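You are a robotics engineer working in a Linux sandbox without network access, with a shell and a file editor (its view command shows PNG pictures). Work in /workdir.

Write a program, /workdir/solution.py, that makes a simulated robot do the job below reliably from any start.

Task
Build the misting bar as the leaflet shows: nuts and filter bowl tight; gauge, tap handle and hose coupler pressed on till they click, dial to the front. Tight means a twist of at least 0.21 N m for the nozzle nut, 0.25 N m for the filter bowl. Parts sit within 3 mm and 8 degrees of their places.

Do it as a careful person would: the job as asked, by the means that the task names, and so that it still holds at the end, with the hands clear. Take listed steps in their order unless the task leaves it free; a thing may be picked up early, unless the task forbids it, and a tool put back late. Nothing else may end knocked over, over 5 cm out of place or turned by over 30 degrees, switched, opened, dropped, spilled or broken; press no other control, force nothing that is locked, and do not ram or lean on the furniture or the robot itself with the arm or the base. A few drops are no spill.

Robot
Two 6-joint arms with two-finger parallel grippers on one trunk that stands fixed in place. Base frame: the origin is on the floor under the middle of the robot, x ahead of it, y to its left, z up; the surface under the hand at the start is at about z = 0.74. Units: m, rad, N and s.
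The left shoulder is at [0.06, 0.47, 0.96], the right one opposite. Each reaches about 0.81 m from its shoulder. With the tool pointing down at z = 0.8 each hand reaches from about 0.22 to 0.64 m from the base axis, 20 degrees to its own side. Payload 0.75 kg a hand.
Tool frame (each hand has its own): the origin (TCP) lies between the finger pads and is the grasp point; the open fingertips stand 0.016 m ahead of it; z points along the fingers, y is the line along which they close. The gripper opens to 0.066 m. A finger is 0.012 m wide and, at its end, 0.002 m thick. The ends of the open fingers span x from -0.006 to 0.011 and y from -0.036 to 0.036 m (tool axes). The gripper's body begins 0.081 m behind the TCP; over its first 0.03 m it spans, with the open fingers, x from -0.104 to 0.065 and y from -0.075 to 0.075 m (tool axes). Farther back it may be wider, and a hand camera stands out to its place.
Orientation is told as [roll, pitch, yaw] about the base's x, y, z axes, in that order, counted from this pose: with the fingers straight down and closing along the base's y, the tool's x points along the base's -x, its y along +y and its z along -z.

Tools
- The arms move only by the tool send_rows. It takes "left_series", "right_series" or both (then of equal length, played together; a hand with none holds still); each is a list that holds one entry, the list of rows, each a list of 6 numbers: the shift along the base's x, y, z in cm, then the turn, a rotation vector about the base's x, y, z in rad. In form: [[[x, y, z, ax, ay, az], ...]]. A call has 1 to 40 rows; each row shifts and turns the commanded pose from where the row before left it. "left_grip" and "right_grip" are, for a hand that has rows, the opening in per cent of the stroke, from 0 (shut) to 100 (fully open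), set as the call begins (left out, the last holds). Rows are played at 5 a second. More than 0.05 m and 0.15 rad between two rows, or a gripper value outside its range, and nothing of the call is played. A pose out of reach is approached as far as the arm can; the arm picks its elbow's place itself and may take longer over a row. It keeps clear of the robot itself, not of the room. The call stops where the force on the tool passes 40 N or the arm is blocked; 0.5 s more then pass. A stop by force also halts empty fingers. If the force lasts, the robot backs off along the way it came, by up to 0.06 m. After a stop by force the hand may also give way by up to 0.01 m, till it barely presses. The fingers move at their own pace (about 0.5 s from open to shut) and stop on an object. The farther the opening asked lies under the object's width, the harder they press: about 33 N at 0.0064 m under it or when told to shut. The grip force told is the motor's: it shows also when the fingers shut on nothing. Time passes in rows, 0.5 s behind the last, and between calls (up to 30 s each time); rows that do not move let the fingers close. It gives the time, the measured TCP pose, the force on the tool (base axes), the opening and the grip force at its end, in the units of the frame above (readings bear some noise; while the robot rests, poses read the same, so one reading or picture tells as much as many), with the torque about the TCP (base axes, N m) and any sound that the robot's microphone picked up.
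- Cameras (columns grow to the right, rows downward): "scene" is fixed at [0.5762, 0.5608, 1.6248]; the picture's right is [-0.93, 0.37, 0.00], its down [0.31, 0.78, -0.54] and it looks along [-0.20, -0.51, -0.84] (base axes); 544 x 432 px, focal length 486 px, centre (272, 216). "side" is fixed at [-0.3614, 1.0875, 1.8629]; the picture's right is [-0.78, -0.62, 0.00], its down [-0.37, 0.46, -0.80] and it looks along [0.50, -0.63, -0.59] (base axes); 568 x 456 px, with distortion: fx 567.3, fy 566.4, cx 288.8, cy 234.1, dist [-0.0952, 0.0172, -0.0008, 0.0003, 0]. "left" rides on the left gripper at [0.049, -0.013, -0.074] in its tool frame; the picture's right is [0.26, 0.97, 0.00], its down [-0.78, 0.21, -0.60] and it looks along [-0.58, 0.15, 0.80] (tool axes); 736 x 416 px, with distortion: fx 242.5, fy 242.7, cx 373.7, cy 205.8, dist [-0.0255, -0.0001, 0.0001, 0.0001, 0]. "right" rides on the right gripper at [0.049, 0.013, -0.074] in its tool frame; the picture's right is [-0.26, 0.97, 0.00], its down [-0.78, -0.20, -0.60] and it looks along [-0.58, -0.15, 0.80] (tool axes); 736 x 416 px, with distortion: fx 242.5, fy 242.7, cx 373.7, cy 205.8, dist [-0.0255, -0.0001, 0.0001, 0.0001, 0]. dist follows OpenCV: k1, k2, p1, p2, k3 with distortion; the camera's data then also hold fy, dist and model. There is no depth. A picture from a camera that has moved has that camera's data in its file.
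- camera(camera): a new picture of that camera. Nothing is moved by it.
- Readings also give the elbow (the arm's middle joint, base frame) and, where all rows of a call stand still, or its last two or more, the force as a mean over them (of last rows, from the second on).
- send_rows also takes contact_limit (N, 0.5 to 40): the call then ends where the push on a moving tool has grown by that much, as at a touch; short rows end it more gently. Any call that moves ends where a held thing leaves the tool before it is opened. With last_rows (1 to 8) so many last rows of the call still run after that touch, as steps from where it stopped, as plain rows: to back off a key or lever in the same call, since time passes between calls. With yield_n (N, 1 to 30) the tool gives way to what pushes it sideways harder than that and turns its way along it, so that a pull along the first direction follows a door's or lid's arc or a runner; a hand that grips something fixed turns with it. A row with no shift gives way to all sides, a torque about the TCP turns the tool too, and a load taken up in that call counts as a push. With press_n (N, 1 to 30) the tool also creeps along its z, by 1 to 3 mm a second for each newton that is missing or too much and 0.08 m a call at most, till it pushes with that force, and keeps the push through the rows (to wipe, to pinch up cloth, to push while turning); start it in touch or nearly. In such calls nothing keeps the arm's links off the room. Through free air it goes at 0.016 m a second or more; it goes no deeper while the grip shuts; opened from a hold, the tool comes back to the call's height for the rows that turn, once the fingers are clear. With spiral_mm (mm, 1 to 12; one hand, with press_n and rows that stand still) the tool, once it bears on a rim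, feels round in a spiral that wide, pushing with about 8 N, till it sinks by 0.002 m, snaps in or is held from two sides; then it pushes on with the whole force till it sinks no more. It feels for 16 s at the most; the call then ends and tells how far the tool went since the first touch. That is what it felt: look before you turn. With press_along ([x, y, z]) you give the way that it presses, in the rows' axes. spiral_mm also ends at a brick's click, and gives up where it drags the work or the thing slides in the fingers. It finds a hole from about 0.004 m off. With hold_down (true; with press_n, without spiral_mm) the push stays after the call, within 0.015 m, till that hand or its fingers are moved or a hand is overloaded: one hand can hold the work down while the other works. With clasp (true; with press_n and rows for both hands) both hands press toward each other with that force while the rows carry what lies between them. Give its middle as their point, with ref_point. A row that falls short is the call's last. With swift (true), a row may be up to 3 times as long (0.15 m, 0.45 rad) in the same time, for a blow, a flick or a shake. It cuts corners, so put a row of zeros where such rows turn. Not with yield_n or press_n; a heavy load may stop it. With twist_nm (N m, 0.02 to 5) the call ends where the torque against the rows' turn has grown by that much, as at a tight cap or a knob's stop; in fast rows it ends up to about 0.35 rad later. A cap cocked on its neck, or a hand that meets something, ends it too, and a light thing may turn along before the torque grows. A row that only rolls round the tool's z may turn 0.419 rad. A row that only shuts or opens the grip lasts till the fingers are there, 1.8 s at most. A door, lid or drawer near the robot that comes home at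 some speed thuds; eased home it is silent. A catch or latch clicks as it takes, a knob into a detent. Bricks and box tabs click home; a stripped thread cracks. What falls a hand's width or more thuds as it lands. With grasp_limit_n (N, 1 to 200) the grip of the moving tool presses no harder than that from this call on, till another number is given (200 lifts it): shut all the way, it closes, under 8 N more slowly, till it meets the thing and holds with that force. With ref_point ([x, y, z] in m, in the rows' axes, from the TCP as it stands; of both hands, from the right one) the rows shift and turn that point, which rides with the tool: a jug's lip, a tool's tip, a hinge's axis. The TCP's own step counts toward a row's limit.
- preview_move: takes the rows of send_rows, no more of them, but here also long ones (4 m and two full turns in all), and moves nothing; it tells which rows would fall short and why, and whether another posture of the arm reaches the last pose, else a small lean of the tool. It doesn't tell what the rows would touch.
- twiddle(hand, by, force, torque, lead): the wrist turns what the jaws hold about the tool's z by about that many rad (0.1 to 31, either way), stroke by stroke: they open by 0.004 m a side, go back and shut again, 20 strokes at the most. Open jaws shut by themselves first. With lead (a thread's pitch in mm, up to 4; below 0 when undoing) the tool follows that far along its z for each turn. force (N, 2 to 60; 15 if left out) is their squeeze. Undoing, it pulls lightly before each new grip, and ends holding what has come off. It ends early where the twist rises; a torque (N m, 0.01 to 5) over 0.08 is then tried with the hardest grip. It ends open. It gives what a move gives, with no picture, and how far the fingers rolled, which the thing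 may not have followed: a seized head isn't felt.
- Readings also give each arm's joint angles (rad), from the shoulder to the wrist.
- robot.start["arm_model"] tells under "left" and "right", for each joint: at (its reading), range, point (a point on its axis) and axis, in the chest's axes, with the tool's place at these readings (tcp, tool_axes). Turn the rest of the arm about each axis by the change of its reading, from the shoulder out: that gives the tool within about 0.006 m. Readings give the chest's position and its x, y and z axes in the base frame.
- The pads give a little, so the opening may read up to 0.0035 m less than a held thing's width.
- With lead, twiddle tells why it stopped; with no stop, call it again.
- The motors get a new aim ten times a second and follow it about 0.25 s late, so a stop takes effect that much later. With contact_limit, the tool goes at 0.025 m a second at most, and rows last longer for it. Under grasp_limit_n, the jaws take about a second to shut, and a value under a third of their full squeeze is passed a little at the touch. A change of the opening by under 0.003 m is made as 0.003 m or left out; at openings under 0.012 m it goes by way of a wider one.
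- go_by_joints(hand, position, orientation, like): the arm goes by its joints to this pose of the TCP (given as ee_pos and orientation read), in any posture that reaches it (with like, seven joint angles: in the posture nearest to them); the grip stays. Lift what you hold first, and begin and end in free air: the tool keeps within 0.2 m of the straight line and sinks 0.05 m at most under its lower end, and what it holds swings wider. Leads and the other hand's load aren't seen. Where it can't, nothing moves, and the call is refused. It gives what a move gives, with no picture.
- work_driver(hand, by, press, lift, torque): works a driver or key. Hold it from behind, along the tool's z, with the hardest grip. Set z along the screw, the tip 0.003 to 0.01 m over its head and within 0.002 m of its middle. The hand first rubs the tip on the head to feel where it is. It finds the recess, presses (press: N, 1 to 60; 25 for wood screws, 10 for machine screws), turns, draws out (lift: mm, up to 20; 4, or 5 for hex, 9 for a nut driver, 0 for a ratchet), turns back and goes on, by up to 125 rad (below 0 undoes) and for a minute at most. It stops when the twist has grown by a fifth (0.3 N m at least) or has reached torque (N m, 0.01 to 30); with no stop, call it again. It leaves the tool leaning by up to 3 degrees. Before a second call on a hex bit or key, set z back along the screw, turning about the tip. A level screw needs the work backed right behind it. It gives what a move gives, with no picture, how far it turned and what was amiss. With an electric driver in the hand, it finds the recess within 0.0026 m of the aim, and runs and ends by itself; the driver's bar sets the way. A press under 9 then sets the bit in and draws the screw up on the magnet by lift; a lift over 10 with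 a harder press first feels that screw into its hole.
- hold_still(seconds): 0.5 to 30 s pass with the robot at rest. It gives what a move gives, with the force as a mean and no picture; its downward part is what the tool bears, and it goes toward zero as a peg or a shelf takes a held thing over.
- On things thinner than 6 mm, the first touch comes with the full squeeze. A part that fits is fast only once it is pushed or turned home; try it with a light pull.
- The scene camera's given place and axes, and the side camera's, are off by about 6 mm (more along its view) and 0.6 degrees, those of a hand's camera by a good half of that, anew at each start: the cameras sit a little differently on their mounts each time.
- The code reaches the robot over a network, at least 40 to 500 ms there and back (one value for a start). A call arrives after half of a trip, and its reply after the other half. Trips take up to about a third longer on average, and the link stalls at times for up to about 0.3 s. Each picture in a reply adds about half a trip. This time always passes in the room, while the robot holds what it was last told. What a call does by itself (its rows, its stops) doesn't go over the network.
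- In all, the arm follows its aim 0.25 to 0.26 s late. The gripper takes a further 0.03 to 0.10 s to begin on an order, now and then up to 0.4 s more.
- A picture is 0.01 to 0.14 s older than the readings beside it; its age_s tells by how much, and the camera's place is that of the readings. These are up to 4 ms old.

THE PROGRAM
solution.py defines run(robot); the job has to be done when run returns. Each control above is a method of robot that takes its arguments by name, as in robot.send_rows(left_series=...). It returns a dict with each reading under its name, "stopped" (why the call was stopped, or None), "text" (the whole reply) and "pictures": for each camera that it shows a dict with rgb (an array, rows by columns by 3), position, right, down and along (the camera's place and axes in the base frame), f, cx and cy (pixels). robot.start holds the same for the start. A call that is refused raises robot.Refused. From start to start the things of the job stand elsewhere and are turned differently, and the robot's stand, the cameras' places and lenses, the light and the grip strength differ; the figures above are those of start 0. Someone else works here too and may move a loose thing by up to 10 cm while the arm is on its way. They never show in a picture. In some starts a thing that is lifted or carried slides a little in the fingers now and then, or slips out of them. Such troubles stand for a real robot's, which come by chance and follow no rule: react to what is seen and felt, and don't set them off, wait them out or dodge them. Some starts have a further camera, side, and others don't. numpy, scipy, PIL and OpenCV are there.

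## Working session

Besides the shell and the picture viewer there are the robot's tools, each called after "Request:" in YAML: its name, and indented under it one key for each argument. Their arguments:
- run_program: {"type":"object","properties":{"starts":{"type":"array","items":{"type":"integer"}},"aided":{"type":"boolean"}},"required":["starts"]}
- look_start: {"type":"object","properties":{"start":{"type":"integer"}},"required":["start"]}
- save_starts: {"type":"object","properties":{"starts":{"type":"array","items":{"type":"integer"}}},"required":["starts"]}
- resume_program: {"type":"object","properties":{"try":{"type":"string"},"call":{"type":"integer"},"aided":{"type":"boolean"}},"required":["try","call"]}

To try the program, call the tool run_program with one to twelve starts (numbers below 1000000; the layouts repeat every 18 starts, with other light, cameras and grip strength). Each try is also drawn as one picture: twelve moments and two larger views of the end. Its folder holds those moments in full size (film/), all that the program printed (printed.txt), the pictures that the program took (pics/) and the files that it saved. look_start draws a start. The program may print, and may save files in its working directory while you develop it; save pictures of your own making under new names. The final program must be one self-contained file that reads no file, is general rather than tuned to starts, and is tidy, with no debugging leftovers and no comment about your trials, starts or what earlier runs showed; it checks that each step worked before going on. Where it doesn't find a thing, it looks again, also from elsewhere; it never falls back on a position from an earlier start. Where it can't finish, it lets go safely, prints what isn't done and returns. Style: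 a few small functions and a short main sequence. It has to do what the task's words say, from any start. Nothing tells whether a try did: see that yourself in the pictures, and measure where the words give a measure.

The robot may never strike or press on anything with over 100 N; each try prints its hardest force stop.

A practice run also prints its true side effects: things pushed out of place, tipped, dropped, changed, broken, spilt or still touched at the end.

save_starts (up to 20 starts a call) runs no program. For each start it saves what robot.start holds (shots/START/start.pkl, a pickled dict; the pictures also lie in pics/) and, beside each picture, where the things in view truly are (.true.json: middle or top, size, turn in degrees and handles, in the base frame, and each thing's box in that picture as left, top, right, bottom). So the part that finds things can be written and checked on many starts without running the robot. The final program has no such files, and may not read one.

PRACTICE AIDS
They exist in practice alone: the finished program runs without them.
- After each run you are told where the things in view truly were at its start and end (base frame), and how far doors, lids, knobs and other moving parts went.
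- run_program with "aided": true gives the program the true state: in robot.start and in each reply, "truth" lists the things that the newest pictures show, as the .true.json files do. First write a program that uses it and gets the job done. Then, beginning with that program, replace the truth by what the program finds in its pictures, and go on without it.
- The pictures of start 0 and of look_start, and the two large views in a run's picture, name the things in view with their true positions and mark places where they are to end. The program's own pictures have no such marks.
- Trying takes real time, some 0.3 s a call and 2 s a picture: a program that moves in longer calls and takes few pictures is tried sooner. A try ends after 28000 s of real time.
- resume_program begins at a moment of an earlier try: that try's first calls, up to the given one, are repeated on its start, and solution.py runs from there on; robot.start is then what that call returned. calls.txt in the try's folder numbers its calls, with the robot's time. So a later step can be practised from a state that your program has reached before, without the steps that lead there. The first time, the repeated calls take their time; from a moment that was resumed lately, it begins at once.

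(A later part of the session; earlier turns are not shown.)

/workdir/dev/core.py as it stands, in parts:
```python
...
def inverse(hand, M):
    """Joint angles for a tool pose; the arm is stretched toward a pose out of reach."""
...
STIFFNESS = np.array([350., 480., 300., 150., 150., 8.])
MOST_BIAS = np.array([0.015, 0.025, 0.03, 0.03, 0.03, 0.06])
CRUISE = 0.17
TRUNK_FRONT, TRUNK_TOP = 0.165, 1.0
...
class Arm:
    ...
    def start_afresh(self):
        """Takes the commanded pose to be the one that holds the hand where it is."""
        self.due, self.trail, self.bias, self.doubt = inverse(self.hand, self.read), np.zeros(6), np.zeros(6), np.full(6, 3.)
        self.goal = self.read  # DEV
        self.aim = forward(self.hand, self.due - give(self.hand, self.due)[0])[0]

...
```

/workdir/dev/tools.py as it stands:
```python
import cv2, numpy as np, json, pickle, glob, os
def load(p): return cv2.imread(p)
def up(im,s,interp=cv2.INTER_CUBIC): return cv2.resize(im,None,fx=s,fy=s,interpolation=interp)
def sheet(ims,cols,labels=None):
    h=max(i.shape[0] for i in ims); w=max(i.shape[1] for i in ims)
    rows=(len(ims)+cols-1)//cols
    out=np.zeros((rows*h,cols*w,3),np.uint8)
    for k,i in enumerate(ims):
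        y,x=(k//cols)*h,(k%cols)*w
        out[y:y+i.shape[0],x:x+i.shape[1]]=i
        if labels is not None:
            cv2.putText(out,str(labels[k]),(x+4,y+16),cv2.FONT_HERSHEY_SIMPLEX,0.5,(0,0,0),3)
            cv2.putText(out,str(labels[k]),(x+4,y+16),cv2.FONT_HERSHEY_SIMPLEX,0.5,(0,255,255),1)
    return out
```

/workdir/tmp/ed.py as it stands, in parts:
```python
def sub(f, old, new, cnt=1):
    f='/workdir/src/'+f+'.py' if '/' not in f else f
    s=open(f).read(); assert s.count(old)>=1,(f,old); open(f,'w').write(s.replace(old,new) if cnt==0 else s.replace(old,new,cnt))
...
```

```bash
cd /workdir; cat src/i_job.py; cat mk.py; ls src dev tmp | head -100
```

```text
# ---------------------------------------------------------------- handling parts

class Seat:
    """Where a part belongs on the manifold and what makes it fast. Heights are those of its foot (mm): where it
    can first touch, where it is let go, where it then rests and where it ends."""

    def __init__(self, kind, y, heights, fasten=None, play=1):
        self.kind, self.y, self.fasten, self.play, self.part = kind, y * MM, fasten, play, None
        self.mouth, self.release, self.rest, self.home = np.array(heights) * MM

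    def at(self, bench, height):
        return bench.bar @ pose(p=(0, self.y, height))


def grip(arm, part, grasp):
    arm.grip(0)
    if not max(grasp.width - 5 * MM, 1.5 * MM) < arm.width < grasp.width + 7 * MM:
        raise Setback(f'the {part.kind.name} was missed')


def take(bench, arm, part, grasp):
    """Grips a part after two closer looks at it, and lifts it; returns the tool's pose on it."""
    kind, P = part.kind, part.pose @ grasp.G
    tilt = max(kind.wobble, 0.025)
    turns = [tilt, tilt, 0.15 if kind.symmetry or abs(part.pose[2, 2]) < 0.95 else 1e-3]
    bench.use(arm)
    arm.travel(shifted(P, -0.045 * P[:3, 2]), opening=grasp.opening)
    for back in 0.02, 0.008:
        M, shown = bench.check(part, [bench.look(arm)], spread([3 * MM, 3 * MM, 0.5 * MM], turns))
        if not shown or norm(apply(M, kind.middle) - part.middle) > 8 * MM:
            raise Setback(f'the {kind.name} is not where it was seen')
        part.pose = grounded(kind, M)
        P = part.pose @ grasp.G
        arm.settle(shifted(P, -back * P[:3, 2]), tries=3)
    arm.move(P, rest=1)
    grip(arm, part, grasp)
    arm.taken_at, G = arm.pose, inv(part.pose) @ arm.pose
    arm.move(shifted(arm.pose, UP * 0.012), arm.within_reach(shifted(arm.pose, UP * 0.035)))
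    return G @ pose(p=(0, -apply(inv(grasp.G) @ G, PINCH)[1], 0))


def in_hand(bench, arm, part, G):
    """Looks at the held part; returns the tool's pose on it."""
    part.pose = arm.pose @ inv(G)
    view, axes, wobble = bench.look(arm), np.kron(np.eye(2), arm.pose[:3, :3]), part.kind.wobble
    tool = view.C @ inv(arm.calibration.mount)
    part.pose = tool @ inv(G)
    firm = axes @ spread([1.5 * MM, 0.7 * MM, 1.5 * MM], wobble) @ axes.T
    slid = axes @ spread([3 * MM, 0.7 * MM, 3 * MM], [2 * wobble, 0.2, 2 * wobble]) @ axes.T
    fits = [bench.check(part, [view], firm), bench.check(part, [view], slid),
            bench.check(part, [view], slid, (16, 11, 7, 4, 3, 2))]
    M, shown = max(fits, key=lambda entry: entry[1] + 0.1 * (entry is fits[0]))
    if not shown:
        raise Setback(f'the {part.kind.name} does not show in the hand as it was taken')
    log('   in hand', '%.2f' % shown, fmt(offset(inv(inv(M) @ tool), inv(G))))  # DEV
    return inv(M) @ tool


def let_go(arm, part, G, opening):
    part.pose, arm.taken_at = arm.pose @ inv(G), None
    arm.grip(opening)
    arm.rise(max(0.03, part.middle[2] + part.kind.height / 2 - arm.pose[2, 3] + 0.025))


def lower(bench, arm, part, G, grasp, place, depth):
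    """Lowers the held part to the pose place(), feeling for an opening so far above it, and lets it go."""
    def over(height):
        return shifted(place() @ G, UP * (depth + height))

    arm.travel(over(0.012))
    for attempt in range(12):
        arm.settle(over(0.008), tries=2)
        G = in_hand(bench, arm, part, G)
        if arm.strain(over(-depth)) == np.inf:
            raise Setback(f'the {part.kind.name} has turned in the hand')
        top = shifted(over(3 * MM), rz(2.4 * attempt) @ [0.6 * MM * np.sqrt(max(attempt - 1, 0)), 0, 0])
        arm.settle(top, 0.7 * MM)
        left = arm.sink(top, depth + 3 * MM)
        log('   sunk, left', fmt(left))  # DEV
        if left < 3 * MM:
            return let_go(arm, part, G, grasp.opening)
        arm.move(top)
    raise Setback(f'the {part.kind.name} does not go in')


def set_down(bench, arm, part, G, grasp, M):
    """Stands or lays the held part on the mat or in its holder, to take it anew."""
    kind = part.kind
    in_holder = any(norm(M[:3, 3] - holder[:3, 3]) < MM for holder in kind.holders)
    lower(bench, arm, part, G, grasp, lambda: M, 12.5 * MM if in_holder else 2 * MM)
    part.pose = settled(kind, part.pose)
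    seen, shown = bench.check(part, [bench.look(arm)], spread([3 * MM, 3 * MM, 1 * MM], 0.04))
    if not shown or kind.turn_between(seen, settled(kind, M)) > 0.25:
        raise Setback(f'the {kind.name} did not stay as it was set down')
    part.pose = kind.levelled(grounded(kind, seen))


def sighted(bench, seat, part, views, play):
    """Looks for a part about its seat and moves it there if it shows; tells whether it sits within the play."""
    kind, fits = part.kind, []
    prior = spread(np.array([0.7, 0.7, 4]) * MM * play, [0.04 * play, 0.04 * play, 0.15 if kind.symmetry else 1e-3])
    spun = min(kind.spins, key=lambda spin: norm(offset(bench.bar @ spin, part.pose)[3:]))
    last = part.pose
    for height in {seat.rest, seat.home}:
        part.pose = seat.at(bench, height) @ spun
        fits.append(bench.check(part, views, prior, (8 + 2 * play, 7, 4, 3, 2)))
    M, shown = max(fits, key=lambda entry: entry[1])
    due = seat.at(bench, np.clip(M[2, 3], seat.home, seat.rest)) @ spun
    d = offset(M, due)
    sits = shown and norm(d[:2]) < (1.8 + 0.7 * play) * MM and max(abs(d[2]) / (3 * MM), kind.turn_between(M, due) / 0.1) < play
    part.pose, part.fitted = M if shown else last, bool(sits)
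    seat.part = part if sits else None
    log('   sighted', '%.2f' % shown, sits, fmt(d), 'z', fmt(M[2, 3]))  # DEV
    return shown


def confirm(bench, seat, part, arm, play=1):
    """Makes sure that a part sits in its seat."""
    sighted(bench, seat, part, [bench.look(arm)], play)
    if not seat.part:
        raise Setback(f'the {part.kind.name} does not sit in its place')


def choose(bench, seat):
    """The loose part and the move that are cheapest, and whether that move ends at the seat."""
    kind, goal, options = seat.kind, seat.at(bench, seat.release), []
    for part in bench.loose(kind):
        obstacles = bench.scene(part) + BEHIND
        takes = usable(bench.arms, kind, part.pose, obstacles, True)
        options.append((part, obstacles, takes, cheapest(takes, usable(None, kind, goal, obstacles, False, takes))))
    part, _, _, move = min(options, key=lambda option: option[3][0])
    if move[0] < 8:
        return part, move, True
    return min((detour(bench, goal, *option) for option in options), key=lambda option: option[1][0])


def detour(bench, goal, part, obstacles, takes, direct):
    """The best first move by way of a resting place, unless the direct one is better."""
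    kind, best = part.kind, (part, direct, True)
    puts = usable(bench.arms, kind, goal, obstacles, False)
    for M in resting_places(kind, bench):
        first = cheapest(takes, usable(None, kind, M, obstacles, False, takes))
        if first[0] + 2 < best[1][0]:
            second = cheapest(usable(None, kind, settled(kind, M), obstacles, True, puts), puts)
            cost = first[0] + min(second[0], 30) + 2
            best = (part, (cost, *first[1:]), False) if cost < best[1][0] else best
    return best


def bring(bench, seat):
    """Brings a part to its seat, or sets it down so that it can be brought there."""
    if not bench.loose(seat.kind):
        bench.search(seat.kind, np.array([0, np.sign(seat.y), 0]))
    part, move, direct = choose(bench, seat)
    bench.in_doubt = part
    if move[0] == np.inf:
        raise Setback(f'the {part.kind.name} cannot be reached')
    cost, arm, grasp, part.pose, target = move
    log(part.kind.name, 'direct' if direct else 'detour', arm.hand, 'cost %.1f' % cost, 'lean %.0f' % np.degrees(angle(grasp.G[:3, 2], -UP)), 'w', fmt(grasp.width), show(part.pose), '->', show(target))  # DEV
    spin = inv(seat.at(bench, seat.release)) @ target
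    grasp.price += 1
    G = take(bench, arm, part, grasp)
    for either in bench.arms:
        either.clicked = False
    if direct:
        lower(bench, arm, part, G, grasp, lambda: seat.at(bench, seat.release) @ spin, seat.mouth - seat.release)
        confirm(bench, seat, part, arm, seat.play)
    else:
        set_down(bench, arm, part, G, grasp, target)
        bench.in_doubt = None
    grasp.price -= 1


# ---------------------------------------------------------------- making parts fast

def tighten(arm, poses, enough):
    """Turns on in small steps till the twist reads enough or the fingers slip; returns the greatest twist."""
    peak = 0
    for M in poses:
        arm.move(M, push=8, rest=2)
        peak = max(peak, arm.torque[2])
        if peak > enough:
            break
    return peak


def screw(bench, seat, tight):
    """Turns a nut or the bowl home in strokes, and on to more than the twist that counts as tight."""
    part, grasp, twist_read, pull = seat.part, seat.kind.grasps[0], 0, np.zeros(3)
    foot, on_seat, height = np.clip(part.pose[2, 3], seat.home, seat.rest), False, apply(grasp.G, PINCH)[2]
    centre = seat.at(bench, foot + height)[:3, 3]
    arm, lean, first, last = strokes(bench.arms, centre, grasp.opening, bench.scene(part) + BEHIND)
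    log('screw', arm.hand, 'lean %.0f' % np.degrees(lean), 'yaws %.2f %.2f' % (first, last))  # DEV

    def at(yaw):
        return pinching(seat.at(bench, foot + height)[:3, 3], lean, yaw)

    def arc(start, end, step=0.12, aside=0):
        yaws = np.linspace(start, end, int(abs(end - start) / step) + 2)[1:]
        return [shifted(at(yaw), aside * (first - yaw) / (first - last)) for yaw in yaws]

    bench.use(arm)
    arm.travel(shifted(at(first), UP * 0.03), opening=grasp.opening)
    arm.settle(shifted(at(first), UP * 0.012), tries=2)
    for _ in range(int(26 / (first - last)) + 3):
        bench.look(arm)
        arm.settle(at(first), tries=4)
        grip(arm, part, grasp)
        arm.move(at(first), push=8)
        if on_seat:
            twist_read = tighten(arm, arc(first, max(last, first - 1.1), 0.08), 1.9 * tight + 0.3 * abs(lean))
        on_seat = not on_seat and not arm.attempt(*arc(first, last, aside=pull), push=8, twist_nm=0.14, rest=2)
        turn = (first - np.arctan2(-arm.pose[0, 1], arm.pose[1, 1]) + 0.3) % (2 * np.pi) - 0.3
        drag = -arm.error(at(first - turn))[:3] * [1, 1, 0]
        log('   turned %.2f' % turn, on_seat, '%.2f' % twist_read, 'drag', fmt(drag[:2]), 'pull', fmt(pull[:2]), 'at', fmt(seat.at(bench, 0)[:2, 3] - [0, seat.y]))  # DEV
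        pull = np.clip(pull - 0.7 * drag, -8 * MM, 8 * MM)
        bench.slide(pose(p=0.7 * drag))
        foot = max(foot - turn / np.pi * MM, seat.home)
        part.pose = seat.at(bench, foot)
        arm.grip(grasp.opening)
        if twist_read > tight + 0.06:
            break
        arm.move(at(first - turn), *arc(first - turn, first), rest=1)
    arm.rise(0.03)
    confirm(bench, seat, part, arm)
    if twist_read <= tight + 0.06 or part.pose[2, 3] > seat.home + 2.5 * MM:
        raise Setback(f'the {part.kind.name} is not tight')


def tamp(bench, seat):
    """Pushes the ring down round the filter head with the open fingertips, on its high and its low side."""
    part, opening = seat.part, 45 * MM
    for _ in range(4):
        centre, slope = seat.at(bench, seat.home + 9 * MM)[:3, 3], part.pose[:2, 2]
        if part.pose[2, 3] < seat.home + 4 * MM and norm(slope) < 0.1:
            return
        poses = [pinching(centre, lean, yaw) for lean in LEANS[:5] for yaw in np.arange(24) * np.pi / 12]
        arm, P = handiest(bench.arms, [(20 * abs(P[1::-1, 1] * [1, -1] @ slope), P) for P in poses], opening, BEHIND)
        bench.use(arm)
        arm.travel(shifted(P, UP * 0.028), opening=opening)
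        arm.settle(shifted(P, UP * 0.02), 0.7 * MM)
        arm.sink(shifted(P, UP * 0.02), 0.02)
        arm.move(P, push=10, rest=3)
        arm.move(shifted(P, UP * 0.015), shifted(P, UP * 0.045), rest=1)
        confirm(bench, seat, part, arm, seat.play)
    raise Setback('the ring is not down')


def press(bench, seat):
    """Pushes a part home with the shut fingertips till it clicks."""
    part, poses = seat.part, []
    if any(arm.clicked for arm in bench.arms):
        return
    for lean in np.r_[LEANS[:6], -LEANS[1:6]]:
        corner = np.array([4.8 * np.clip(lean / 0.2, -1, 1), 0, 4]) * MM
        for yaw in np.arange(12) * np.pi / 6:
            P = pinching(seat.at(bench, seat.rest + part.kind.height)[:3, 3], lean, yaw)
            poses.append((abs(lean), shifted(P, -P[:3, :3] @ corner)))
    arm, P = handiest(bench.arms, poses, 0, bench.scene(part) + BEHIND)
    bench.use(arm)
    arm.travel(shifted(P, UP * 0.02))
    arm.grip(0)
    arm.settle(shifted(P, UP * 6 * MM))
    arm.sink(shifted(P, UP * 6 * MM), 6 * MM)
    for push in range(10, 50, 5):
        if arm.clicked or arm.force[2] > 33 or not arm.attempt(P, push=push, rest=3):
            break
    arm.move(shifted(P, UP * 0.004), shifted(P, UP * 0.02))
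    arm.grip(0.04)
    confirm(bench, seat, part, arm)
    if not arm.clicked:
        raise Setback(f'the {part.kind.name} has not clicked')


# ---------------------------------------------------------------- the job

def free_hand(arm):
    """Puts what the hand still holds back where it was taken, and lifts the hand clear."""
    arm.move(rest=3)
    if arm.taken_at is not None and arm.width > 1.5 * MM:
        arm.travel(shifted(arm.taken_at, UP * 0.035))
        arm.settle(shifted(arm.taken_at, UP * 0.02))
        arm.sink(shifted(arm.taken_at, UP * 0.02), 0.02)
    arm.taken_at = None
    arm.grip(arm.width + 0.012 * (arm.width > 1.5 * MM))
    arm.rise(0.045)


def recover(bench, seat):
    """Frees the hands after a setback and looks for the part that it concerned: in its seat, else round about."""
    part, place = bench.in_doubt, bench.in_doubt.middle
    for arm in bench.arms:
        if arm.taken_at is not None:
            place = arm.pose[:3, 3] if arm.width < 1.5 * MM or arm.reply['stopped'] else arm.taken_at[:3, 3]
        if not arm.parked:
            free_hand(arm)
    views = bench.inspect(place * [1, 1, 0])
    near_seat = seeing(views, seat.at(bench, seat.rest)[:3, 3])
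    if not (near_seat and sighted(bench, seat, part, near_seat, seat.play)):
        seat.part = None
        bench.parts.remove(part)
        bench.spot([part.kind], views)
    bench.in_doubt = seat.part


def fit(bench, seat):
    """Gets a part into its seat and makes it fast; tells whether that came off."""
    for _ in range(12):
        try:
            if bench.in_doubt:
                recover(bench, seat)
            if not seat.part:
                bring(bench, seat)
            if seat.part:
                if seat.fasten:
                    seat.fasten(bench, seat)
                bench.in_doubt = None
                return True
        except Setback as trouble:
            print(trouble)
            setback(trouble)  # DEV
    return False


def leaflet(bands):
    """The leaflet's steps in their order."""
    return ([Seat(STRAINER, y, (59.4, 42, 39.9, 39.9)) for y in OUTLET_Y]
            + [Seat(NOZZLES[band], y, (68.2, 62.6, 62.1, 62.1)) for y, band in zip(OUTLET_Y, bands)]
            + [Seat(NUT, y, (87.2, 55.5, 55.5, 50.8), partial(screw, tight=0.21)) for y in OUTLET_Y]
            + [Seat(RING, FILTER_Y, (64.5, 63.5, 56, 46), tamp, play=4),
               Seat(SCREEN, FILTER_Y, (59.2, 46.8, 46.3, 46.3)),
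               Seat(BOWL, FILTER_Y, (99.5, 57.5, 57.5, 51.5), partial(screw, tight=0.25)),
               Seat(GAUGE, GAUGE_Y, (54.6, 44, 44, 42.1), press),
               Seat(HANDLE, TAP_Y, (57.1, 50.5, 50.5, 47.8), press),
               Seat(COUPLER, SPIGOT_Y, (62.4, 46, 46, 44.3), press)])


def prepare(robot):
    """Calibrates both arms, reads the bands and finds the loose parts."""
    bench = Bench(robot)
    views = bench.survey(bench.arms[1]) + bench.survey(bench.arms[0])
    [dump('survey', v, share=v.share) for v in views]  # DEV
    bench.bands = [bench.read_band(y, views) for y in OUTLET_Y]
    for _ in range(2):
        bench.spot([STRAINER, *NOZZLES.values(), NUT, RING, SCREEN, BOWL, GAUGE, HANDLE, COUPLER], views)
    return bench


def finish(bench):
    for arm in bench.arms:
        if not arm.parked:
            free_hand(arm)
            arm.park()


def run(robot):
    bench = prepare(robot)
    steps = leaflet(bench.bands)
    while steps and fit(bench, steps[0]):
        steps.pop(0)
    finish(bench)
    print('Not done: ' + ', '.join(seat.kind.name for seat in steps) if steps else 'The misting bar is built.')
"""mk.py final | mk.py dev [steps] [resume RUN K] [go]"""
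import sys,glob,pickle,re
src=''.join(open(f).read() for f in sorted(glob.glob('/workdir/src/[a-z]_*.py')))
a=sys.argv[1:]
if a[0]=='final':
    out=''.join(l for l in src.splitlines(True) if not l.rstrip().endswith('# DEV'))
else:
    steps=eval(a[1]) if len(a)>1 and a[1][0] in '[(r' and a[1]!='resume' else range(18); res=None
    if 'resume' in a:
        i=a.index('resume'); res=glob.glob(f'/workdir/runs/{a[i+1]}*/state_{int(a[i+2]):02d}.pkl')[0]
        print('resume',res.split('/')[-2],'call',pickle.load(open(res,'rb'))['n'])
    out=src+open('/workdir/dev/tail.py').read()+f'\nSTEPS={list(steps)}\nRESUME={res!r}\nGO_ON={"go" in a}\nAGAIN={"again" in a}\nSETBACKS={([int(x[2:]) for x in a if x.startswith("s=")]+[3])[0]}\n'
open('/workdir/solution.py','w').write(out); compile(out,'solution.py','exec'); print(len(out.splitlines()),'lines')
dev:
__pycache__
ba.py
build.py
cam.py
core.py
data.py
dv.py
ex.py
geo.py
kin.py
off.py
pm.py
rig.py
show.py
tail.py
tools.py
vis.py

src:
a_base.py
b_model.py
b_parts.py
c_vision.py
d_arm.py
e_find.py
f_move.py
g_plan.py
h_bench.py
i_job.py

tmp:
a.png
b.png
b1.py
ba1.pkl
ba2.pkl
ba3.pkl
bd.py
c1.py
d1.py
d2.py
d3.py
d4.py
d5.py
d6.py
ed.py
f1.pkl
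f1.py
f2.py
f3.py
f4.py
f5.py
g1.pkl
g1.py
g2.pkl
ih.py
ih2.py
ih_new.txt
ih_old1.txt
ih_old2.txt
j1.py
j2.py
j3.py
jq.py
k1.pkl
k1.py
kd.pkl
l.py
l1.py
mt.py
mt2.py
n.sh
o1
o1.txt
o2
o2.txt
p1.pkl
p1.py
p2.pkl
p2.py
p3.py
p4.py
p5.py
pm1.py
pm2.py
probe_tail.py
r1.py
s.py
s2.npy
s2.py
s3.py
sim.py
sim2.py
t1.py
t2.py
t3.py
t4.py
t5.py
t6.py
```

```bash
cd /workdir; cat dev/tail.py dev/off.py tmp/n.sh tmp/w.py tmp/ed.py; ls runs | tail -20; ls start0 start0/*
```

```text
# ================================================================ DEV harness
import pickle, time, glob, traceback
np.set_printoptions(precision=4, suppress=True, linewidth=190)
DEV = dict(n=0, log=None, trace=None, pic=0, limit=1600, setbacks=0, t0=time.time(), cpu=0)
def fmt(a, k=1e3, n=1): return '[' + ' '.join(f'{v*k:.{n}f}' for v in np.ravel(a)) + ']'
def show(M): return fmt(M[:3, 3]) + ' tilt %.0f dir %.0f yaw %.0f' % (np.degrees(angle(M[:3, 2], UP)), np.degrees(np.arctan2(M[1, 2], M[0, 2])), np.degrees(np.arctan2(-M[0, 1], M[1, 1])))
def tlog(*a):
    if DEV['trace'] is None: DEV['trace'] = open('trace.txt', 'w')
    print(DEV['n'], *a, file=DEV['trace'], flush=True)
def log(*a):
    if DEV['log'] is None: DEV['log'] = open('notes.txt', 'w')
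    print(DEV['n'], *a, file=DEV['log'], flush=True); tlog('##', *a)
def trace(arm, rows, push):
    r = arm.reply; P = arm.calibration.true(arm.goal)
    extra = ' | '.join(l for l in r['text'].split('\n') if not l.startswith(('clock', 'left_', 'right_', 'chest', 'left joints', 'right joints', 'stops so far', 'taken')))
    tlog(arm.hand[0], rows, 'p%d' % push if push else '', 'e', fmt(arm.error(P)[:3]), fmt(arm.error(P)[3:], n=0), 'z %.1f' % (apply(arm.pose, PINCH)[2] * 1e3), 'w %.1f' % (arm.width * 1e3), 'F', fmt(arm.force, 1), 'T', fmt(arm.torque, 1, 2), extra[:200])
def note_look(bench, arm, view, share, met):
    dump('look', view, bar=bench.bar, parts=parts_of(bench), hand=arm.hand, read=arm.read, mount=arm.calibration.mount, width=arm.width)
    tlog('   look bar %.2f %d' % (share, met), fmt(bench.bar[:2, 3]), fmt(rotvec(bench.bar[:3, :3])[2]), 'cam %.2f' % view.share)
def picture_of(V, pts=(), s=2, roi=None):
    im = cv2.resize(np.clip(V.rgb[..., ::-1], 0, 255).astype(np.uint8), None, fx=s, fy=s, interpolation=cv2.INTER_CUBIC)
    for X, col in zip(pts, [(0, 255, 0), (255, 0, 255), (0, 255, 255)] * 9):
        for p in V.pixels(X): cv2.circle(im, tuple(np.round(((p + .5) * s - .5) * 8).astype(int).tolist()), 7, col, -1, cv2.LINE_AA, 3)
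    if roi is not None:
        x, y, r = roi; im = cv2.getRectSubPix(im, (int(2 * r * s), int(2 * r * s)), (float(np.clip(x, r, 735 - r) * s), float(np.clip(y, r, 415 - r) * s)))
    return cv2.rotate(im, cv2.ROTATE_180)
def note_fit(part, M, view, scene, share, gain, good):
    tlog('   fit', part.kind.name, 'share %.2f gain %.2f good %.2f' % (share, gain, good), fmt(offset(M, part.pose)[:3]), fmt(offset(M, part.pose)[3:], n=0))
    cv2.imwrite('v%04d.jpg' % DEV['n'], picture_of(view, [view.edges(part.kind.shape.at(M), scene, 0.02)[0]], 2, (*view.pixels(apply(M, part.kind.middle)), 100)))
class Abort(Exception): pass
def dump(kind, view, **more):
    if 'dump' not in DEV: DEV['dump'] = open('views.pkl', 'wb')
    pickle.dump(dict(what=kind, lens=view.lens, C=view.C, free=np.packbits(view.free), **more), DEV['dump']); DEV['dump'].flush()
def parts_of(bench): return [(p.kind.name, p.pose, p.fitted) for p in bench.parts]
def setback(trouble):
    log('SETBACK', trouble); DEV['setbacks'] += 1
    if DEV['setbacks'] > SETBACKS: raise Abort('setbacks')
class Counted:
    def __init__(s, robot): s._r = robot; s.start = robot.start; s.Refused = robot.Refused
    def __getattr__(s, name):
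        f = getattr(s._r, name)
        def g(**kw):
            if DEV['n'] > DEV['limit']: raise Abort('call limit')
            r = f(**kw); DEV['n'] += 1
            for p in r.get('pictures', {}).values(): p['call'] = DEV['n']
            if name == 'camera': cv2.imwrite('p%04d.png' % DEV['n'], np.asarray(r['pictures'][kw['camera']]['rgb'])[..., ::-1], [cv2.IMWRITE_PNG_COMPRESSION, 1])
            return r
        return g
KINDS = {k.name: k for k in (STRAINER, *NOZZLES.values(), NUT, RING, SCREEN, BOWL, GAUGE, HANDLE, COUPLER)}
def store(bench, k):
    pickle.dump(dict(k=k, n=DEV['n'], bar=bench.bar, bands=bench.bands, parts=[(p.kind.name, p.pose, p.fitted) for p in bench.parts],
                     arms=[({a: v for a, v in vars(arm).items() if a not in ('robot', 'reply', 'calibration')}, vars(arm.calibration)) for arm in bench.arms]), open('state_%02d.pkl' % k, 'wb'))
def restore(robot, file):
    d = pickle.load(open(file, 'rb')); bench = Bench(robot); bench.bar, bench.bands = d['bar'], d['bands']; DEV['n'] = d['n']; DEV['limit'] += d['n']
    for name, M, fitted in d['parts']:
        bench.parts.append(Part(KINDS[name], M)); bench.parts[-1].fitted = fitted
    for arm, (a, c) in zip(bench.arms, d['arms']): vars(arm).update(a); vars(arm.calibration).update(c)
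    return bench, d['k']
def run(robot):
    robot = Counted(robot)
    try:
        bench, k0 = restore(robot, RESUME) if RESUME else (prepare(robot), 0)
        log('bands', [NOZZLES[b].name for b in bench.bands], 'cpu %.0f' % time.process_time())
        ok = True
        for k, seat in enumerate(leaflet(bench.bands)):
            if k in STEPS and (k >= k0 or AGAIN):
                store(bench, k); log('== STEP', k, seat.kind.name, 'real %.0f cpu %.0f' % (time.time() - DEV['t0'], time.process_time()))
                if not fit(bench, seat):
                    log('FAILED', k); print('FAILED', k, seat.kind.name); ok = False
                    if not GO_ON: break
        store(bench, 18)
        finish(bench)
        log('END', ok, 'real %.0f cpu %.0f' % (time.time() - DEV['t0'], time.process_time()))
    except Abort as e:
        log('ABORT', e, 'real %.0f cpu %.0f' % (time.time() - DEV['t0'], time.process_time())); print('ABORT', e)
    except Exception:
        log('CRASH', traceback.format_exc()); raise
import os,sys,pickle,glob,time,json
exec(open('/workdir/dev/build.py').read())
import core
from core import *
from tools import sheet,up
core.log=core.tlog=lambda *a:None
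core.note_fit=lambda *a:None
def rundir(name): return glob.glob('/workdir/runs/'+name if '*' in name else '/workdir/runs/'+name.replace('_','_start'))[0]
def entries(name):
    d=rundir(name); out=[]; f=open(d+'/views.pkl','rb')
    while True:
        try: out.append(pickle.load(f))
        except Exception: break
    for e in out: e['dir']=d; e['n']=e['lens']['call']
    return out
def view_of(e):
    rgb=cv2.imread(e['dir']+'/p%04d.png'%e['n'])[...,::-1]; V=View(dict(e['lens'],rgb=rgb),e['C'])
    V.free=np.unpackbits(e['free']).reshape(V.free.shape); return V
def bench_of(e=None):
    b=Bench.__new__(Bench); b.bar=np.eye(4); b.bands=[ORANGE,BLUE,ORANGE,BLUE]; b.parts=[]
    if e and 'parts' in e:
        b.bar=e['bar']
        for n,M,f in e['parts']: b.parts.append(Part(KINDS[n],M)); b.parts[-1].fitted=f; b.parts[-1].pose=M
    return b
def truth(start):
    f=sorted(glob.glob(f'/workdir/shots/{start%18}/**/*scene*.true.json',recursive=True))[0]; T=json.load(open(f))['things']
    m=T[0]; B=pose(rz(np.radians(m['yaw']+90)),(m['centre'][0],m['centre'][1],0.748))
    return [(t['name'],apply(inv(B),t['centre']),t['tilt']) for t in T[1:]]
class Fake:
    def __init__(s): s.start=pickle.load(open('/workdir/shots/4/start.pkl','rb'))
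def restored(name,k):
    return restore(Fake(),rundir(name)+'/state_%02d.pkl'%k)[0]
#!/bin/bash
# n.sh RUN START from to
awk -v a=${3:-0} -v b=${4:-99999} '$1>=a && $1<=b' runs/$1_start$2/notes.txt | grep -v -e found -e turned -e 'in hand' -e survey | grep -v 'sighted.*True' | sed 's/ real.*//' | awk '{ if ($2=="sunk,") printf " %s", $4; else if ($2!="==") printf "\n%s", substr($0,1,150)}'; echo
"""w.py RUN start:n,start:n,... [cols] [w]  overlays from several starts"""
import sys,glob; sys.path.insert(0,'/workdir/dev')
from tools import *
ims=[];names=[]
for t in sys.argv[2].split(','):
    s,n=t.split(':'); fs=sorted(glob.glob(f'/workdir/runs/{sys.argv[1]}_start{s}/v*.jpg')); f=[f for f in fs if int(f[-8:-4])<=int(n)][-1]
    w=int(sys.argv[4]) if len(sys.argv)>4 else 300
    ims.append(cv2.resize(load(f),(w,w),interpolation=cv2.INTER_AREA)); names.append(s+':'+f[-8:-4])
cv2.imwrite('/workdir/tmp/a.png',sheet(ims,int(sys.argv[3]) if len(sys.argv)>3 else 4,names))
def sub(f, old, new, cnt=1):
    f='/workdir/src/'+f+'.py' if '/' not in f else f
    s=open(f).read(); assert s.count(old)>=1,(f,old); open(f,'w').write(s.replace(old,new) if cnt==0 else s.replace(old,new,cnt))
def cut(f, a, b, new):
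    f='/workdir/src/'+f+'.py' if '/' not in f else f
    s=open(f).read(); i=s.index(a); j=s.index(b,i) if b else len(s); open(f,'w').write(s[:i]+new+s[j:])
023_start4
024_start13
024_start2
024_start4
024_start9
025_start0
025_start13
025_start15
025_start2
025_start4
025_start8
026_start15
026_start2
026_start4
027_start15
027_start22
027_start24
027_start29
027_start30
027_start8
start0:
pics

start0/pics:
000_left.json
000_left.png
000_right.json
000_right.png
000_scene.json
000_scene.png
000_side.json
000_side.png
```

```bash
cd /workdir/tmp; python - <<'E'
from ed import *
sub('f_move',"MOST_BIAS = np.array([0.015, 0.025, 0.03, 0.03, 0.03, 0.06])\n","")
sub('f_move',"self.due, self.trail, self.bias, self.doubt = inverse(self.hand, self.read), np.zeros(6), np.zeros(6), np.full(6, 3.)","self.due, self.doubt = inverse(self.hand, self.read), 3.")
E
sed -n 1,200p sim2.py
```

```text
import sys; sys.path.insert(0,'/workdir/tmp')
from sim import *
import sim
class Cart(core.Arm):
    Q=0.08; FAR=0.0; GATE=False
    def start_afresh(s):
        super().start_afresh(); s.doubt=3.
    def attempt(s,*poses,**kw):
        s.before=s.read; return super().attempt(*poses,**kw)
    def trim(s):
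        s.doubt+=s.Q+s.FAR*norm(offset(s.read,s.before)[:3])
        gain=s.doubt/(s.doubt+1); s.doubt*=1-gain
        s.aim=twist(gain*offset(s.read,forward(s.hand,s.due)[0]),s.aim[:3,3])@s.aim
def run(A,off,jump):
    init=Sim.__init__
    def i2(s,rng,hand):
        init(s,rng,hand); s.off*=off; s.cmd=twist(rng.normal(0,1,6)*np.repeat([3e-3,0.02],3)*jump,s.cmd[:3,3])@s.cmd
    Sim.__init__=i2; report(A,12); Sim.__init__=init
for off,jump in ((0.4,0),(0.4,1),(1,1)):
    print('off',off,'jump',jump); print('joint'); run(core.Arm,off,jump)
    for Q,FAR in ((0.08,0),(0.08,5),(0.2,5)):
        Cart.Q,Cart.FAR=Q,FAR; print('cart',Q,FAR); run(Cart,off,jump)
```

```bash
cd /workdir; for s in 15 22 30; do echo "=== $s"; tmp/n.sh 027 $s; done
```

```text
=== 15

22 bands ['orange nozzle', 'blue nozzle', 'orange nozzle', 'blue nozzle'] cpu 41
22 tip strainer direct left cost 0.1 lean 12 w [18.9] [-182.3 251.8 0.0] tilt 0 dir -22 yaw -45 -> [0.0 211.8 42.0] tilt 0 dir 0 yaw -30 [-0.0]
45 tip strainer direct left cost 0.5 lean 12 w [18.9] [28.2 423.4 0.0] tilt 0 dir -159 yaw -15 -> [-0.2 154.4 42.0] tilt 0 dir -113 yaw -45 [-1.0]
69 tip strainer direct left cost 0.7 lean 24 w [18.9] [93.2 244.9 0.0] tilt 0 dir -176 yaw -30 -> [-0.0 96.5 42.0] tilt 0 dir -105 yaw -45 [14.9] [-1.1]
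104 tip strainer direct left cost 2.0 lean 34 w [18.9] [-174.2 382.0 0.0] tilt 0 dir -17 yaw -15 -> [0.0 38.2 42.0] tilt 0 dir -61 yaw 120 [1.6]
133 orange nozzle direct left cost 1.5 lean 34 w [12.9] [17.6 325.7 1.9] tilt 43 dir -88 yaw 92 -> [-0.0 211.5 62.6] tilt 0 dir -52 yaw 75 [1.2]
156 blue nozzle direct left cost 0.5 lean 24 w [12.9] [98.0 395.3 0.0] tilt 0 dir 128 yaw -15 -> [-0.1 153.3 62.6] tilt 0 dir -54 yaw -45 [0.4]
180 orange nozzle detour left cost 5.6 lean 77 w [12.9] [-154.6 324.7 11.3] tilt 103 dir -156 yaw -156 -> [-166.6 5.5 2.0] tilt 43 dir -40 yaw -40 [0.4]
202 orange nozzle direct right cost 1.0 lean 42 w [12.9] [-167.2 4.5 1.8] tilt 42 dir -40 yaw -40 -> [-2.0 96.0 62.6] tilt 0 dir -84 yaw 45
216 SETBACK the orange nozzle does not show in the hand as it was taken
234    sighted 0.00 0.0 [-0.0 -0.0 0.0 -0.0 0.0 -0.0] z [62.1]
234 orange nozzle direct right cost 1.4 lean 34 w [12.9] [-172.5 8.2 1.9] tilt 43 dir -53 yaw -53 -> [-0.6 96.9 62.6] tilt 0 dir -85 yaw 45
268    sighted 0.00 0.0 [0.0 0.0 0.8 -0.8 0.7 -0.0] z [62.9]
268 orange nozzle detour right cost 5.7 lean 90 w [12.9] [-174.4 -4.9 11.4] tilt 104 dir -36 yaw -36 -> [-166.6 144.5 2.0] tilt 43 dir 40 yaw 40 [0.0]
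289 orange nozzle direct left cost 0.6 lean 24 w [12.9] [-167.2 145.2 2.0] tilt 43 dir 39 yaw 39 -> [-4.9 97.5 62.6] tilt 0 dir -85 yaw -44 [0.6]
314 blue nozzle direct left cost 1.9 lean 34 w [12.9] [34.3 374.1 0.0] tilt 0 dir 177 yaw -90 -> [-0.0 38.3 62.6] tilt 0 dir -79 yaw -45 [0.5]
338 nozzle nut direct left cost 0.1 lean 12 w [31.0] [-15.0 423.3 0.0] tilt 0 dir 145 yaw -15 -> [0.1 211.9 55.5] tilt 0 dir -88 yaw -30 [0.3]
367 screw left lean 0 yaws 1.47 -3.35
419 nozzle nut direct left cost 0.5 lean 12 w [31.0] [-64.9 402.1 0.0] tilt 0 dir -140 yaw -15 -> [-1.5 153.9 55.5] tilt 0 dir -79 yaw -30 [0.4]
452 screw left lean 12 yaws 0.31 -1.68
534 nozzle nut direct left cost 0.6 lean 24 w [31.0] [105.8 349.2 0.0] tilt 0 dir 172 yaw -15 -> [-3.7 97.0 55.5] tilt 0 dir -92 yaw -44 [0.2]
566 screw left lean 24 yaws 0.10 -1.47
677 nozzle nut direct left cost 1.8 lean 34 w [31.0] [-106.0 234.9 0.0] tilt 0 dir -62 yaw 60 -> [-3.7 39.5 55.5] tilt 0 dir 136 yaw -44 [0.6]
710 screw right lean 24 yaws -4.71 -6.28
830 sealing ring direct right cost 0.1 lean 12 w [4.0] [-29.8 -300.0 9.5] tilt 0 dir 106 yaw -0 -> [-3.2 -33.5 63.5] tilt 0 dir 117 yaw 31 [-0.4]
848 filter screen direct right cost 0.2 lean 12 w [25.0] [103.1 -487.4 -7.5] tilt 0 dir -168 yaw -15 -> [-3.4 -33.9 46.8] tilt 0 dir 119 yaw 46 [-0.9]
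871 filter bowl direct right cost 0.2 lean 12 w [46.2] [83.3 -314.3 0.0] tilt 0 dir 152 yaw -0 -> [-3.4 -34.0 57.5] tilt 0 dir 117 yaw 46 [-0.5]
908 screw right lean 12 yaws 1.99 -0.52
1002 gauge direct right cost 1.3 lean 24 w [41.4] [-30.4 -385.1 3.9] tilt 0 dir 148 yaw 0 -> [-1.5 -103.8 44.0] tilt 0 dir 115 yaw 1 [7.7] [-0.7]
1050 tap handle detour right cost 33.2 lean 103 w [43.3] [-111.9 -269.0 9.9] tilt 103 dir 45 yaw 44 -> [-169.0 -157.5 8.0] tilt 98 dir 40 yaw 40 [0.5]
1068 tap handle detour right cost 33.3 lean 103 w [43.3] [-168.2 -156.6 8.0] tilt 98 dir 40 yaw 40 -> [-165.8 -10.1 8.0] tilt 98 dir 60 yaw 60 [0.1]
1086 tap handle detour left cost 9.8 lean 64 w [43.3] [-165.2 -9.4 7.9] tilt 97 dir 60 yaw -120 -> [-112.9 40.0 1.5] tilt 14 dir 0 yaw 180 [-0.1]
1111 tap handle direct right cost 1.7 lean 12 w [9.0] [-113.0 39.0 0.3] tilt 2 dir 2 yaw -180 -> [-2.2 -159.8 50.5] tilt 0 dir -178 yaw 1 [-0.4]
1156 hose coupler direct right cost 3.8 lean 57 w [28.0] [-68.6 -389.0 14.2] tilt 88 dir -142 yaw -142 -> [-0.4 -213.8 46.0] tilt 0 dir -161 yaw 106 [0.4]
1209 END True
=== 22

26 bands ['orange nozzle', 'blue nozzle', 'orange nozzle', 'blue nozzle'] cpu 34
26 tip strainer direct left cost 0.0 lean 0 w [18.9] [-149.2 360.0 0.0] tilt 0 dir -53 yaw -30 -> [-0.6 212.0 42.0] tilt 0 dir 7 yaw -30 [0.1]
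52 tip strainer direct left cost 0.0 lean 0 w [18.9] [-135.1 439.3 0.0] tilt 0 dir -68 yaw -15 -> [-0.5 153.9 42.0] tilt 0 dir 11 yaw -45 [-0.3]
77 tip strainer direct left cost 0.2 lean 0 w [18.9] [-149.1 312.8 0.0] tilt 0 dir -37 yaw -45 -> [-0.5 95.7 42.0] tilt 0 dir 9 yaw -45
79 SETBACK the tip strainer is not where it was seen
86    sighted 0.00 0.0 [0.0 0.0 2.7 1.0 2.7 -0.0] z [42.6]
86 tip strainer direct left cost 0.2 lean 12 w [18.9] [-116.0 252.8 0.0] tilt 0 dir -21 yaw -75 -> [-0.5 96.2 42.0] tilt 0 dir 24 yaw -45 [-0.3]
109 tip strainer direct left cost 4.7 lean 64 w [18.9] [-175.3 376.3 5.6] tilt 79 dir -67 yaw -67 -> [-0.5 38.1 42.0] tilt 0 dir 54 yaw 0 [14.6] [1.8]
144 orange nozzle direct left cost 0.1 lean 12 w [12.9] [-176.4 436.0 0.0] tilt 0 dir -29 yaw -15 -> [-1.8 211.1 62.6] tilt 0 dir 79 yaw -30 [1.9]
165 blue nozzle direct left cost 0.1 lean 0 w [12.9] [-169.2 389.0 0.0] tilt 0 dir 120 yaw -30 -> [-0.8 154.0 62.6] tilt 0 dir 79 yaw -45 [1.0]
188 orange nozzle direct left cost 0.6 lean 24 w [12.9] [90.4 343.0 0.0] tilt 0 dir 173 yaw 0 -> [-0.6 95.7 62.6] tilt 0 dir 76 yaw -45 [1.0]
209 blue nozzle direct left cost 2.1 lean 24 w [12.9] [91.2 232.8 0.0] tilt 0 dir 171 yaw -45 -> [-0.8 38.3 62.6] tilt 0 dir 77 yaw -45 [0.9]
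229 nozzle nut direct left cost 0.0 lean 0 w [31.0] [-64.9 402.2 0.0] tilt 0 dir -132 yaw -15 -> [-0.5 212.0 55.5] tilt 0 dir 78 yaw -30 [0.7]
261 screw left lean 0 yaws 1.36 -3.46
310 nozzle nut direct left cost 0.0 lean 0 w [31.0] [-4.8 402.2 0.0] tilt 0 dir 167 yaw -15 -> [-2.5 153.8 55.5] tilt 0 dir 76 yaw -45 [0.7]
345 screw left lean 0 yaws 1.26 -3.56
396 nozzle nut direct left cost 0.1 lean 0 w [31.0] [-172.2 241.8 0.0] tilt 0 dir -36 yaw -45 -> [-2.9 95.9 55.5] tilt 0 dir 72 yaw -45 [0.7]
426 screw left lean 0 yaws 1.15 -3.67
475 nozzle nut direct left cost 0.2 lean 12 w [31.0] [55.4 402.3 0.0] tilt 0 dir 179 yaw -15 -> [-3.1 37.9 55.5] tilt 0 dir 70 yaw -45 [0.8]
507 screw left lean 12 yaws 0.31 -2.09
586 sealing ring direct right cost 0.0 lean 0 w [4.0] [-29.9 -300.1 9.7] tilt 0 dir 115 yaw -0 -> [-2.5 -34.5 63.5] tilt 0 dir 81 yaw 75 [-2.0]
608 filter screen direct right cost 0.1 lean 12 w [25.0] [9.4 -366.3 0.0] tilt 0 dir 94 yaw 15 -> [-1.7 -34.8 46.8] tilt 0 dir 84 yaw 45 [-0.0]
633 filter bowl direct right cost 0.1 lean 12 w [46.2] [-126.3 -228.7 0.0] tilt 0 dir -79 yaw 45 -> [-1.9 -34.3 57.5] tilt 0 dir 85 yaw 45 [-0.4]
668 screw right lean 0 yaws 2.83 -1.99
718 gauge direct right cost 2.0 lean 0 w [41.4] [-30.4 -384.9 3.7] tilt 0 dir 178 yaw 0 -> [-1.5 -105.3 44.0] tilt 0 dir 54 yaw 0 [8.7] [-0.2]
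768 tap handle detour right cost 7.3 lean 57 w [43.3] [-109.9 -312.1 10.1] tilt 104 dir -83 yaw 97 -> [-159.5 -147.2 1.5] tilt 14 dir -100 yaw 80
770 SETBACK the tap handle is not where it was seen
777    sighted 0.00 0.0 [-0.1 0.1 0.8 2.9 2.5 3.5] z [51.3]
777 tap handle detour right cost 6.3 lean 50 w [43.3] [-110.2 -312.1 7.1] tilt 93 dir -83 yaw -83 -> [-157.3 -151.0 1.5] tilt 14 dir 160 yaw 160 [0.3]
799 tap handle direct right cost 0.1 lean 0 w [9.0] [-154.7 -150.8 0.2] tilt 1 dir -119 yaw -21 -> [-0.2 -160.3 50.5] tilt 0 dir 55 yaw 0 [5.9] [0.6]
858 hose coupler direct right cost 0.0 lean 0 w [28.0] [-104.8 -382.2 0.0] tilt 0 dir 105 yaw 15 -> [-0.8 -214.5 46.0] tilt 0 dir 23 yaw 45
862 SETBACK the hose coupler is not where it was seen
869    sighted 0.00 0.0 [0.1 -0.1 0.5 0.2 0.2 -0.0] z [46.5]
881 hose coupler direct right cost 0.1 lean 12 w [28.0] [-104.8 -382.1 0.0] tilt 0 dir 109 yaw 15 -> [-0.9 -214.8 46.0] tilt 0 dir 19 yaw 45 [0.3]
925 END True
=== 30

22 bands ['orange nozzle', 'blue nozzle', 'orange nozzle', 'blue nozzle'] cpu 39
22 tip strainer direct left cost 0.0 lean 0 w [18.9] [-85.1 433.2 0.0] tilt 0 dir -138 yaw -15 -> [0.0 211.8 42.0] tilt 0 dir 0 yaw -45 [-0.2]
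47 tip strainer direct left cost 0.2 lean 12 w [18.9] [-109.0 316.8 0.0] tilt 0 dir 51 yaw -75 -> [-0.5 154.0 42.0] tilt 0 dir 76 yaw -45 [-0.8]
71 tip strainer direct left cost 0.5 lean 24 w [18.9] [99.3 263.0 0.0] tilt 0 dir -168 yaw -30 -> [-0.5 96.1 42.0] tilt 0 dir -39 yaw -45 [0.1]
99 tip strainer direct left cost 2.9 lean 34 w [18.9] [55.2 285.0 2.5] tilt 0 dir -177 yaw -0 -> [-0.4 37.9 42.0] tilt 0 dir -58 yaw -45
106 SETBACK the tip strainer was missed
113 tip strainer direct left cost 3.7 lean 34 w [18.9] [55.1 284.8 2.8] tilt 0 dir -162 yaw 180 -> [-0.3 37.8 42.0] tilt 0 dir -58 yaw 150
121 SETBACK the tip strainer was missed
128 tip strainer direct left cost 3.9 lean 34 w [18.9] [55.2 284.9 2.8] tilt 0 dir -162 yaw -0 -> [-0.3 38.1 42.0] tilt 0 dir -50 yaw -45
137 SETBACK the tip strainer was missed
144 tip strainer direct left cost 4.1 lean 42 w [18.9] [55.2 285.0 2.6] tilt 0 dir -166 yaw -0 -> [0.0 37.8 42.0] tilt 0 dir -52 yaw -45
151 SETBACK the tip strainer was missed
158 tip strainer direct left cost 4.3 lean 34 w [18.9] [55.2 285.0 2.6] tilt 0 dir -168 yaw -0 -> [-0.1 38.1 42.0] tilt 0 dir -51 yaw -45 [-0.8]
182 orange nozzle direct left cost 0.0 lean 0 w [12.9] [-183.0 344.0 0.0] tilt 0 dir -107 yaw -45 -> [-0.4 212.0 62.6] tilt 0 dir -159 yaw -45 [0.9]
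203 blue nozzle direct left cost 0.2 lean 12 w [12.9] [-125.0 371.1 0.0] tilt 0 dir 155 yaw -60 -> [-0.1 153.9 62.6] tilt 0 dir 175 yaw -45 [1.3]
225 orange nozzle direct left cost 5.5 lean 64 w [12.9] [-69.0 367.7 11.1] tilt 102 dir 88 yaw 88 -> [-0.4 95.9 62.6] tilt 0 dir -162 yaw 0 [0.6]
251 blue nozzle direct left cost 1.6 lean 34 w [12.9] [8.1 367.8 0.0] tilt 0 dir 150 yaw 90 -> [-0.9 37.4 62.6] tilt 0 dir 111 yaw -45 [0.3]
273 nozzle nut direct left cost 0.0 lean 0 w [31.0] [-193.0 392.1 0.0] tilt 0 dir -38 yaw -30 -> [-0.3 212.1 55.5] tilt 0 dir 151 yaw -45 [0.3]
304 screw left lean 0 yaws 1.26 -3.56
353 nozzle nut direct left cost 0.1 lean 12 w [31.0] [60.5 406.2 0.0] tilt 0 dir -170 yaw -15 -> [-1.0 153.8 55.5] tilt 0 dir 129 yaw -45 [0.2]
381 screw left lean 12 yaws 0.84 -2.30
457    regain [-10.1 2.3 -0.0] 0.68 396
457 nozzle nut direct left cost 0.5 lean 24 w [31.0] [104.7 348.2 0.0] tilt 0 dir 160 yaw -15 -> [-4.7 97.1 55.5] tilt 0 dir -121 yaw -44 [0.6]
487 screw left lean 24 yaws 0.21 -1.88
584 nozzle nut direct left cost 1.6 lean 34 w [31.0] [-126.0 238.9 0.0] tilt 0 dir -12 yaw 60 -> [-4.5 40.1 55.5] tilt 0 dir 170 yaw -44 [0.4]
619 screw right lean 12 yaws 1.78 -0.21
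711 sealing ring direct right cost 0.0 lean 0 w [4.0] [-29.7 -300.0 9.4] tilt 0 dir -66 yaw -2 -> [-3.4 -32.4 63.5] tilt 0 dir -163 yaw 76 [-0.7]
745 filter screen direct right cost 0.1 lean 12 w [25.0] [46.1 -423.1 0.0] tilt 0 dir -156 yaw -0 -> [-3.5 -32.7 46.8] tilt 0 dir -161 yaw 46 [0.2]
768 filter bowl direct right cost 0.4 lean 12 w [46.2] [-172.2 -351.8 0.0] tilt 0 dir -105 yaw 15 -> [-3.3 -32.5 57.5] tilt 0 dir -158 yaw 151 [-0.4]
805 screw right lean 0 yaws 2.72 -2.09
850 gauge direct right cost 1.8 lean 24 w [41.4] [-30.2 -385.1 3.9] tilt 0 dir 71 yaw 0 -> [-2.4 -102.6 44.0] tilt 0 dir -151 yaw 1 [-0.3]
885 tap handle detour right cost 33.3 lean 103 w [43.3] [-115.3 -319.3 9.5] tilt 102 dir -43 yaw -43 -> [-169.0 -157.5 8.0] tilt 98 dir 40 yaw 40 [0.6]
907 tap handle detour right cost 33.3 lean 103 w [43.3] [-169.4 -158.0 7.9] tilt 98 dir 40 yaw 40 -> [-165.8 -10.1 8.0] tilt 98 dir 60 yaw 60 [0.5]
929 tap handle detour left cost 8.0 lean 57 w [43.3] [-165.7 -9.5 7.9] tilt 98 dir 60 yaw -120 -> [-112.9 40.0 1.5] tilt 14 dir 0 yaw 180 [-0.6]
954 tap handle direct right cost 0.8 lean 0 w [9.0] [-113.2 40.1 0.2] tilt 2 dir -11 yaw 1 -> [-2.5 -158.5 50.5] tilt 0 dir -145 yaw 1 [-0.1]
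988 hose coupler direct right cost 6.4 lean 64 w [28.0] [-79.7 -380.3 14.2] tilt 88 dir -179 yaw -179 -> [-0.5 -212.9 46.0] tilt 0 dir -140 yaw 106 [0.9]
1037 END True
```

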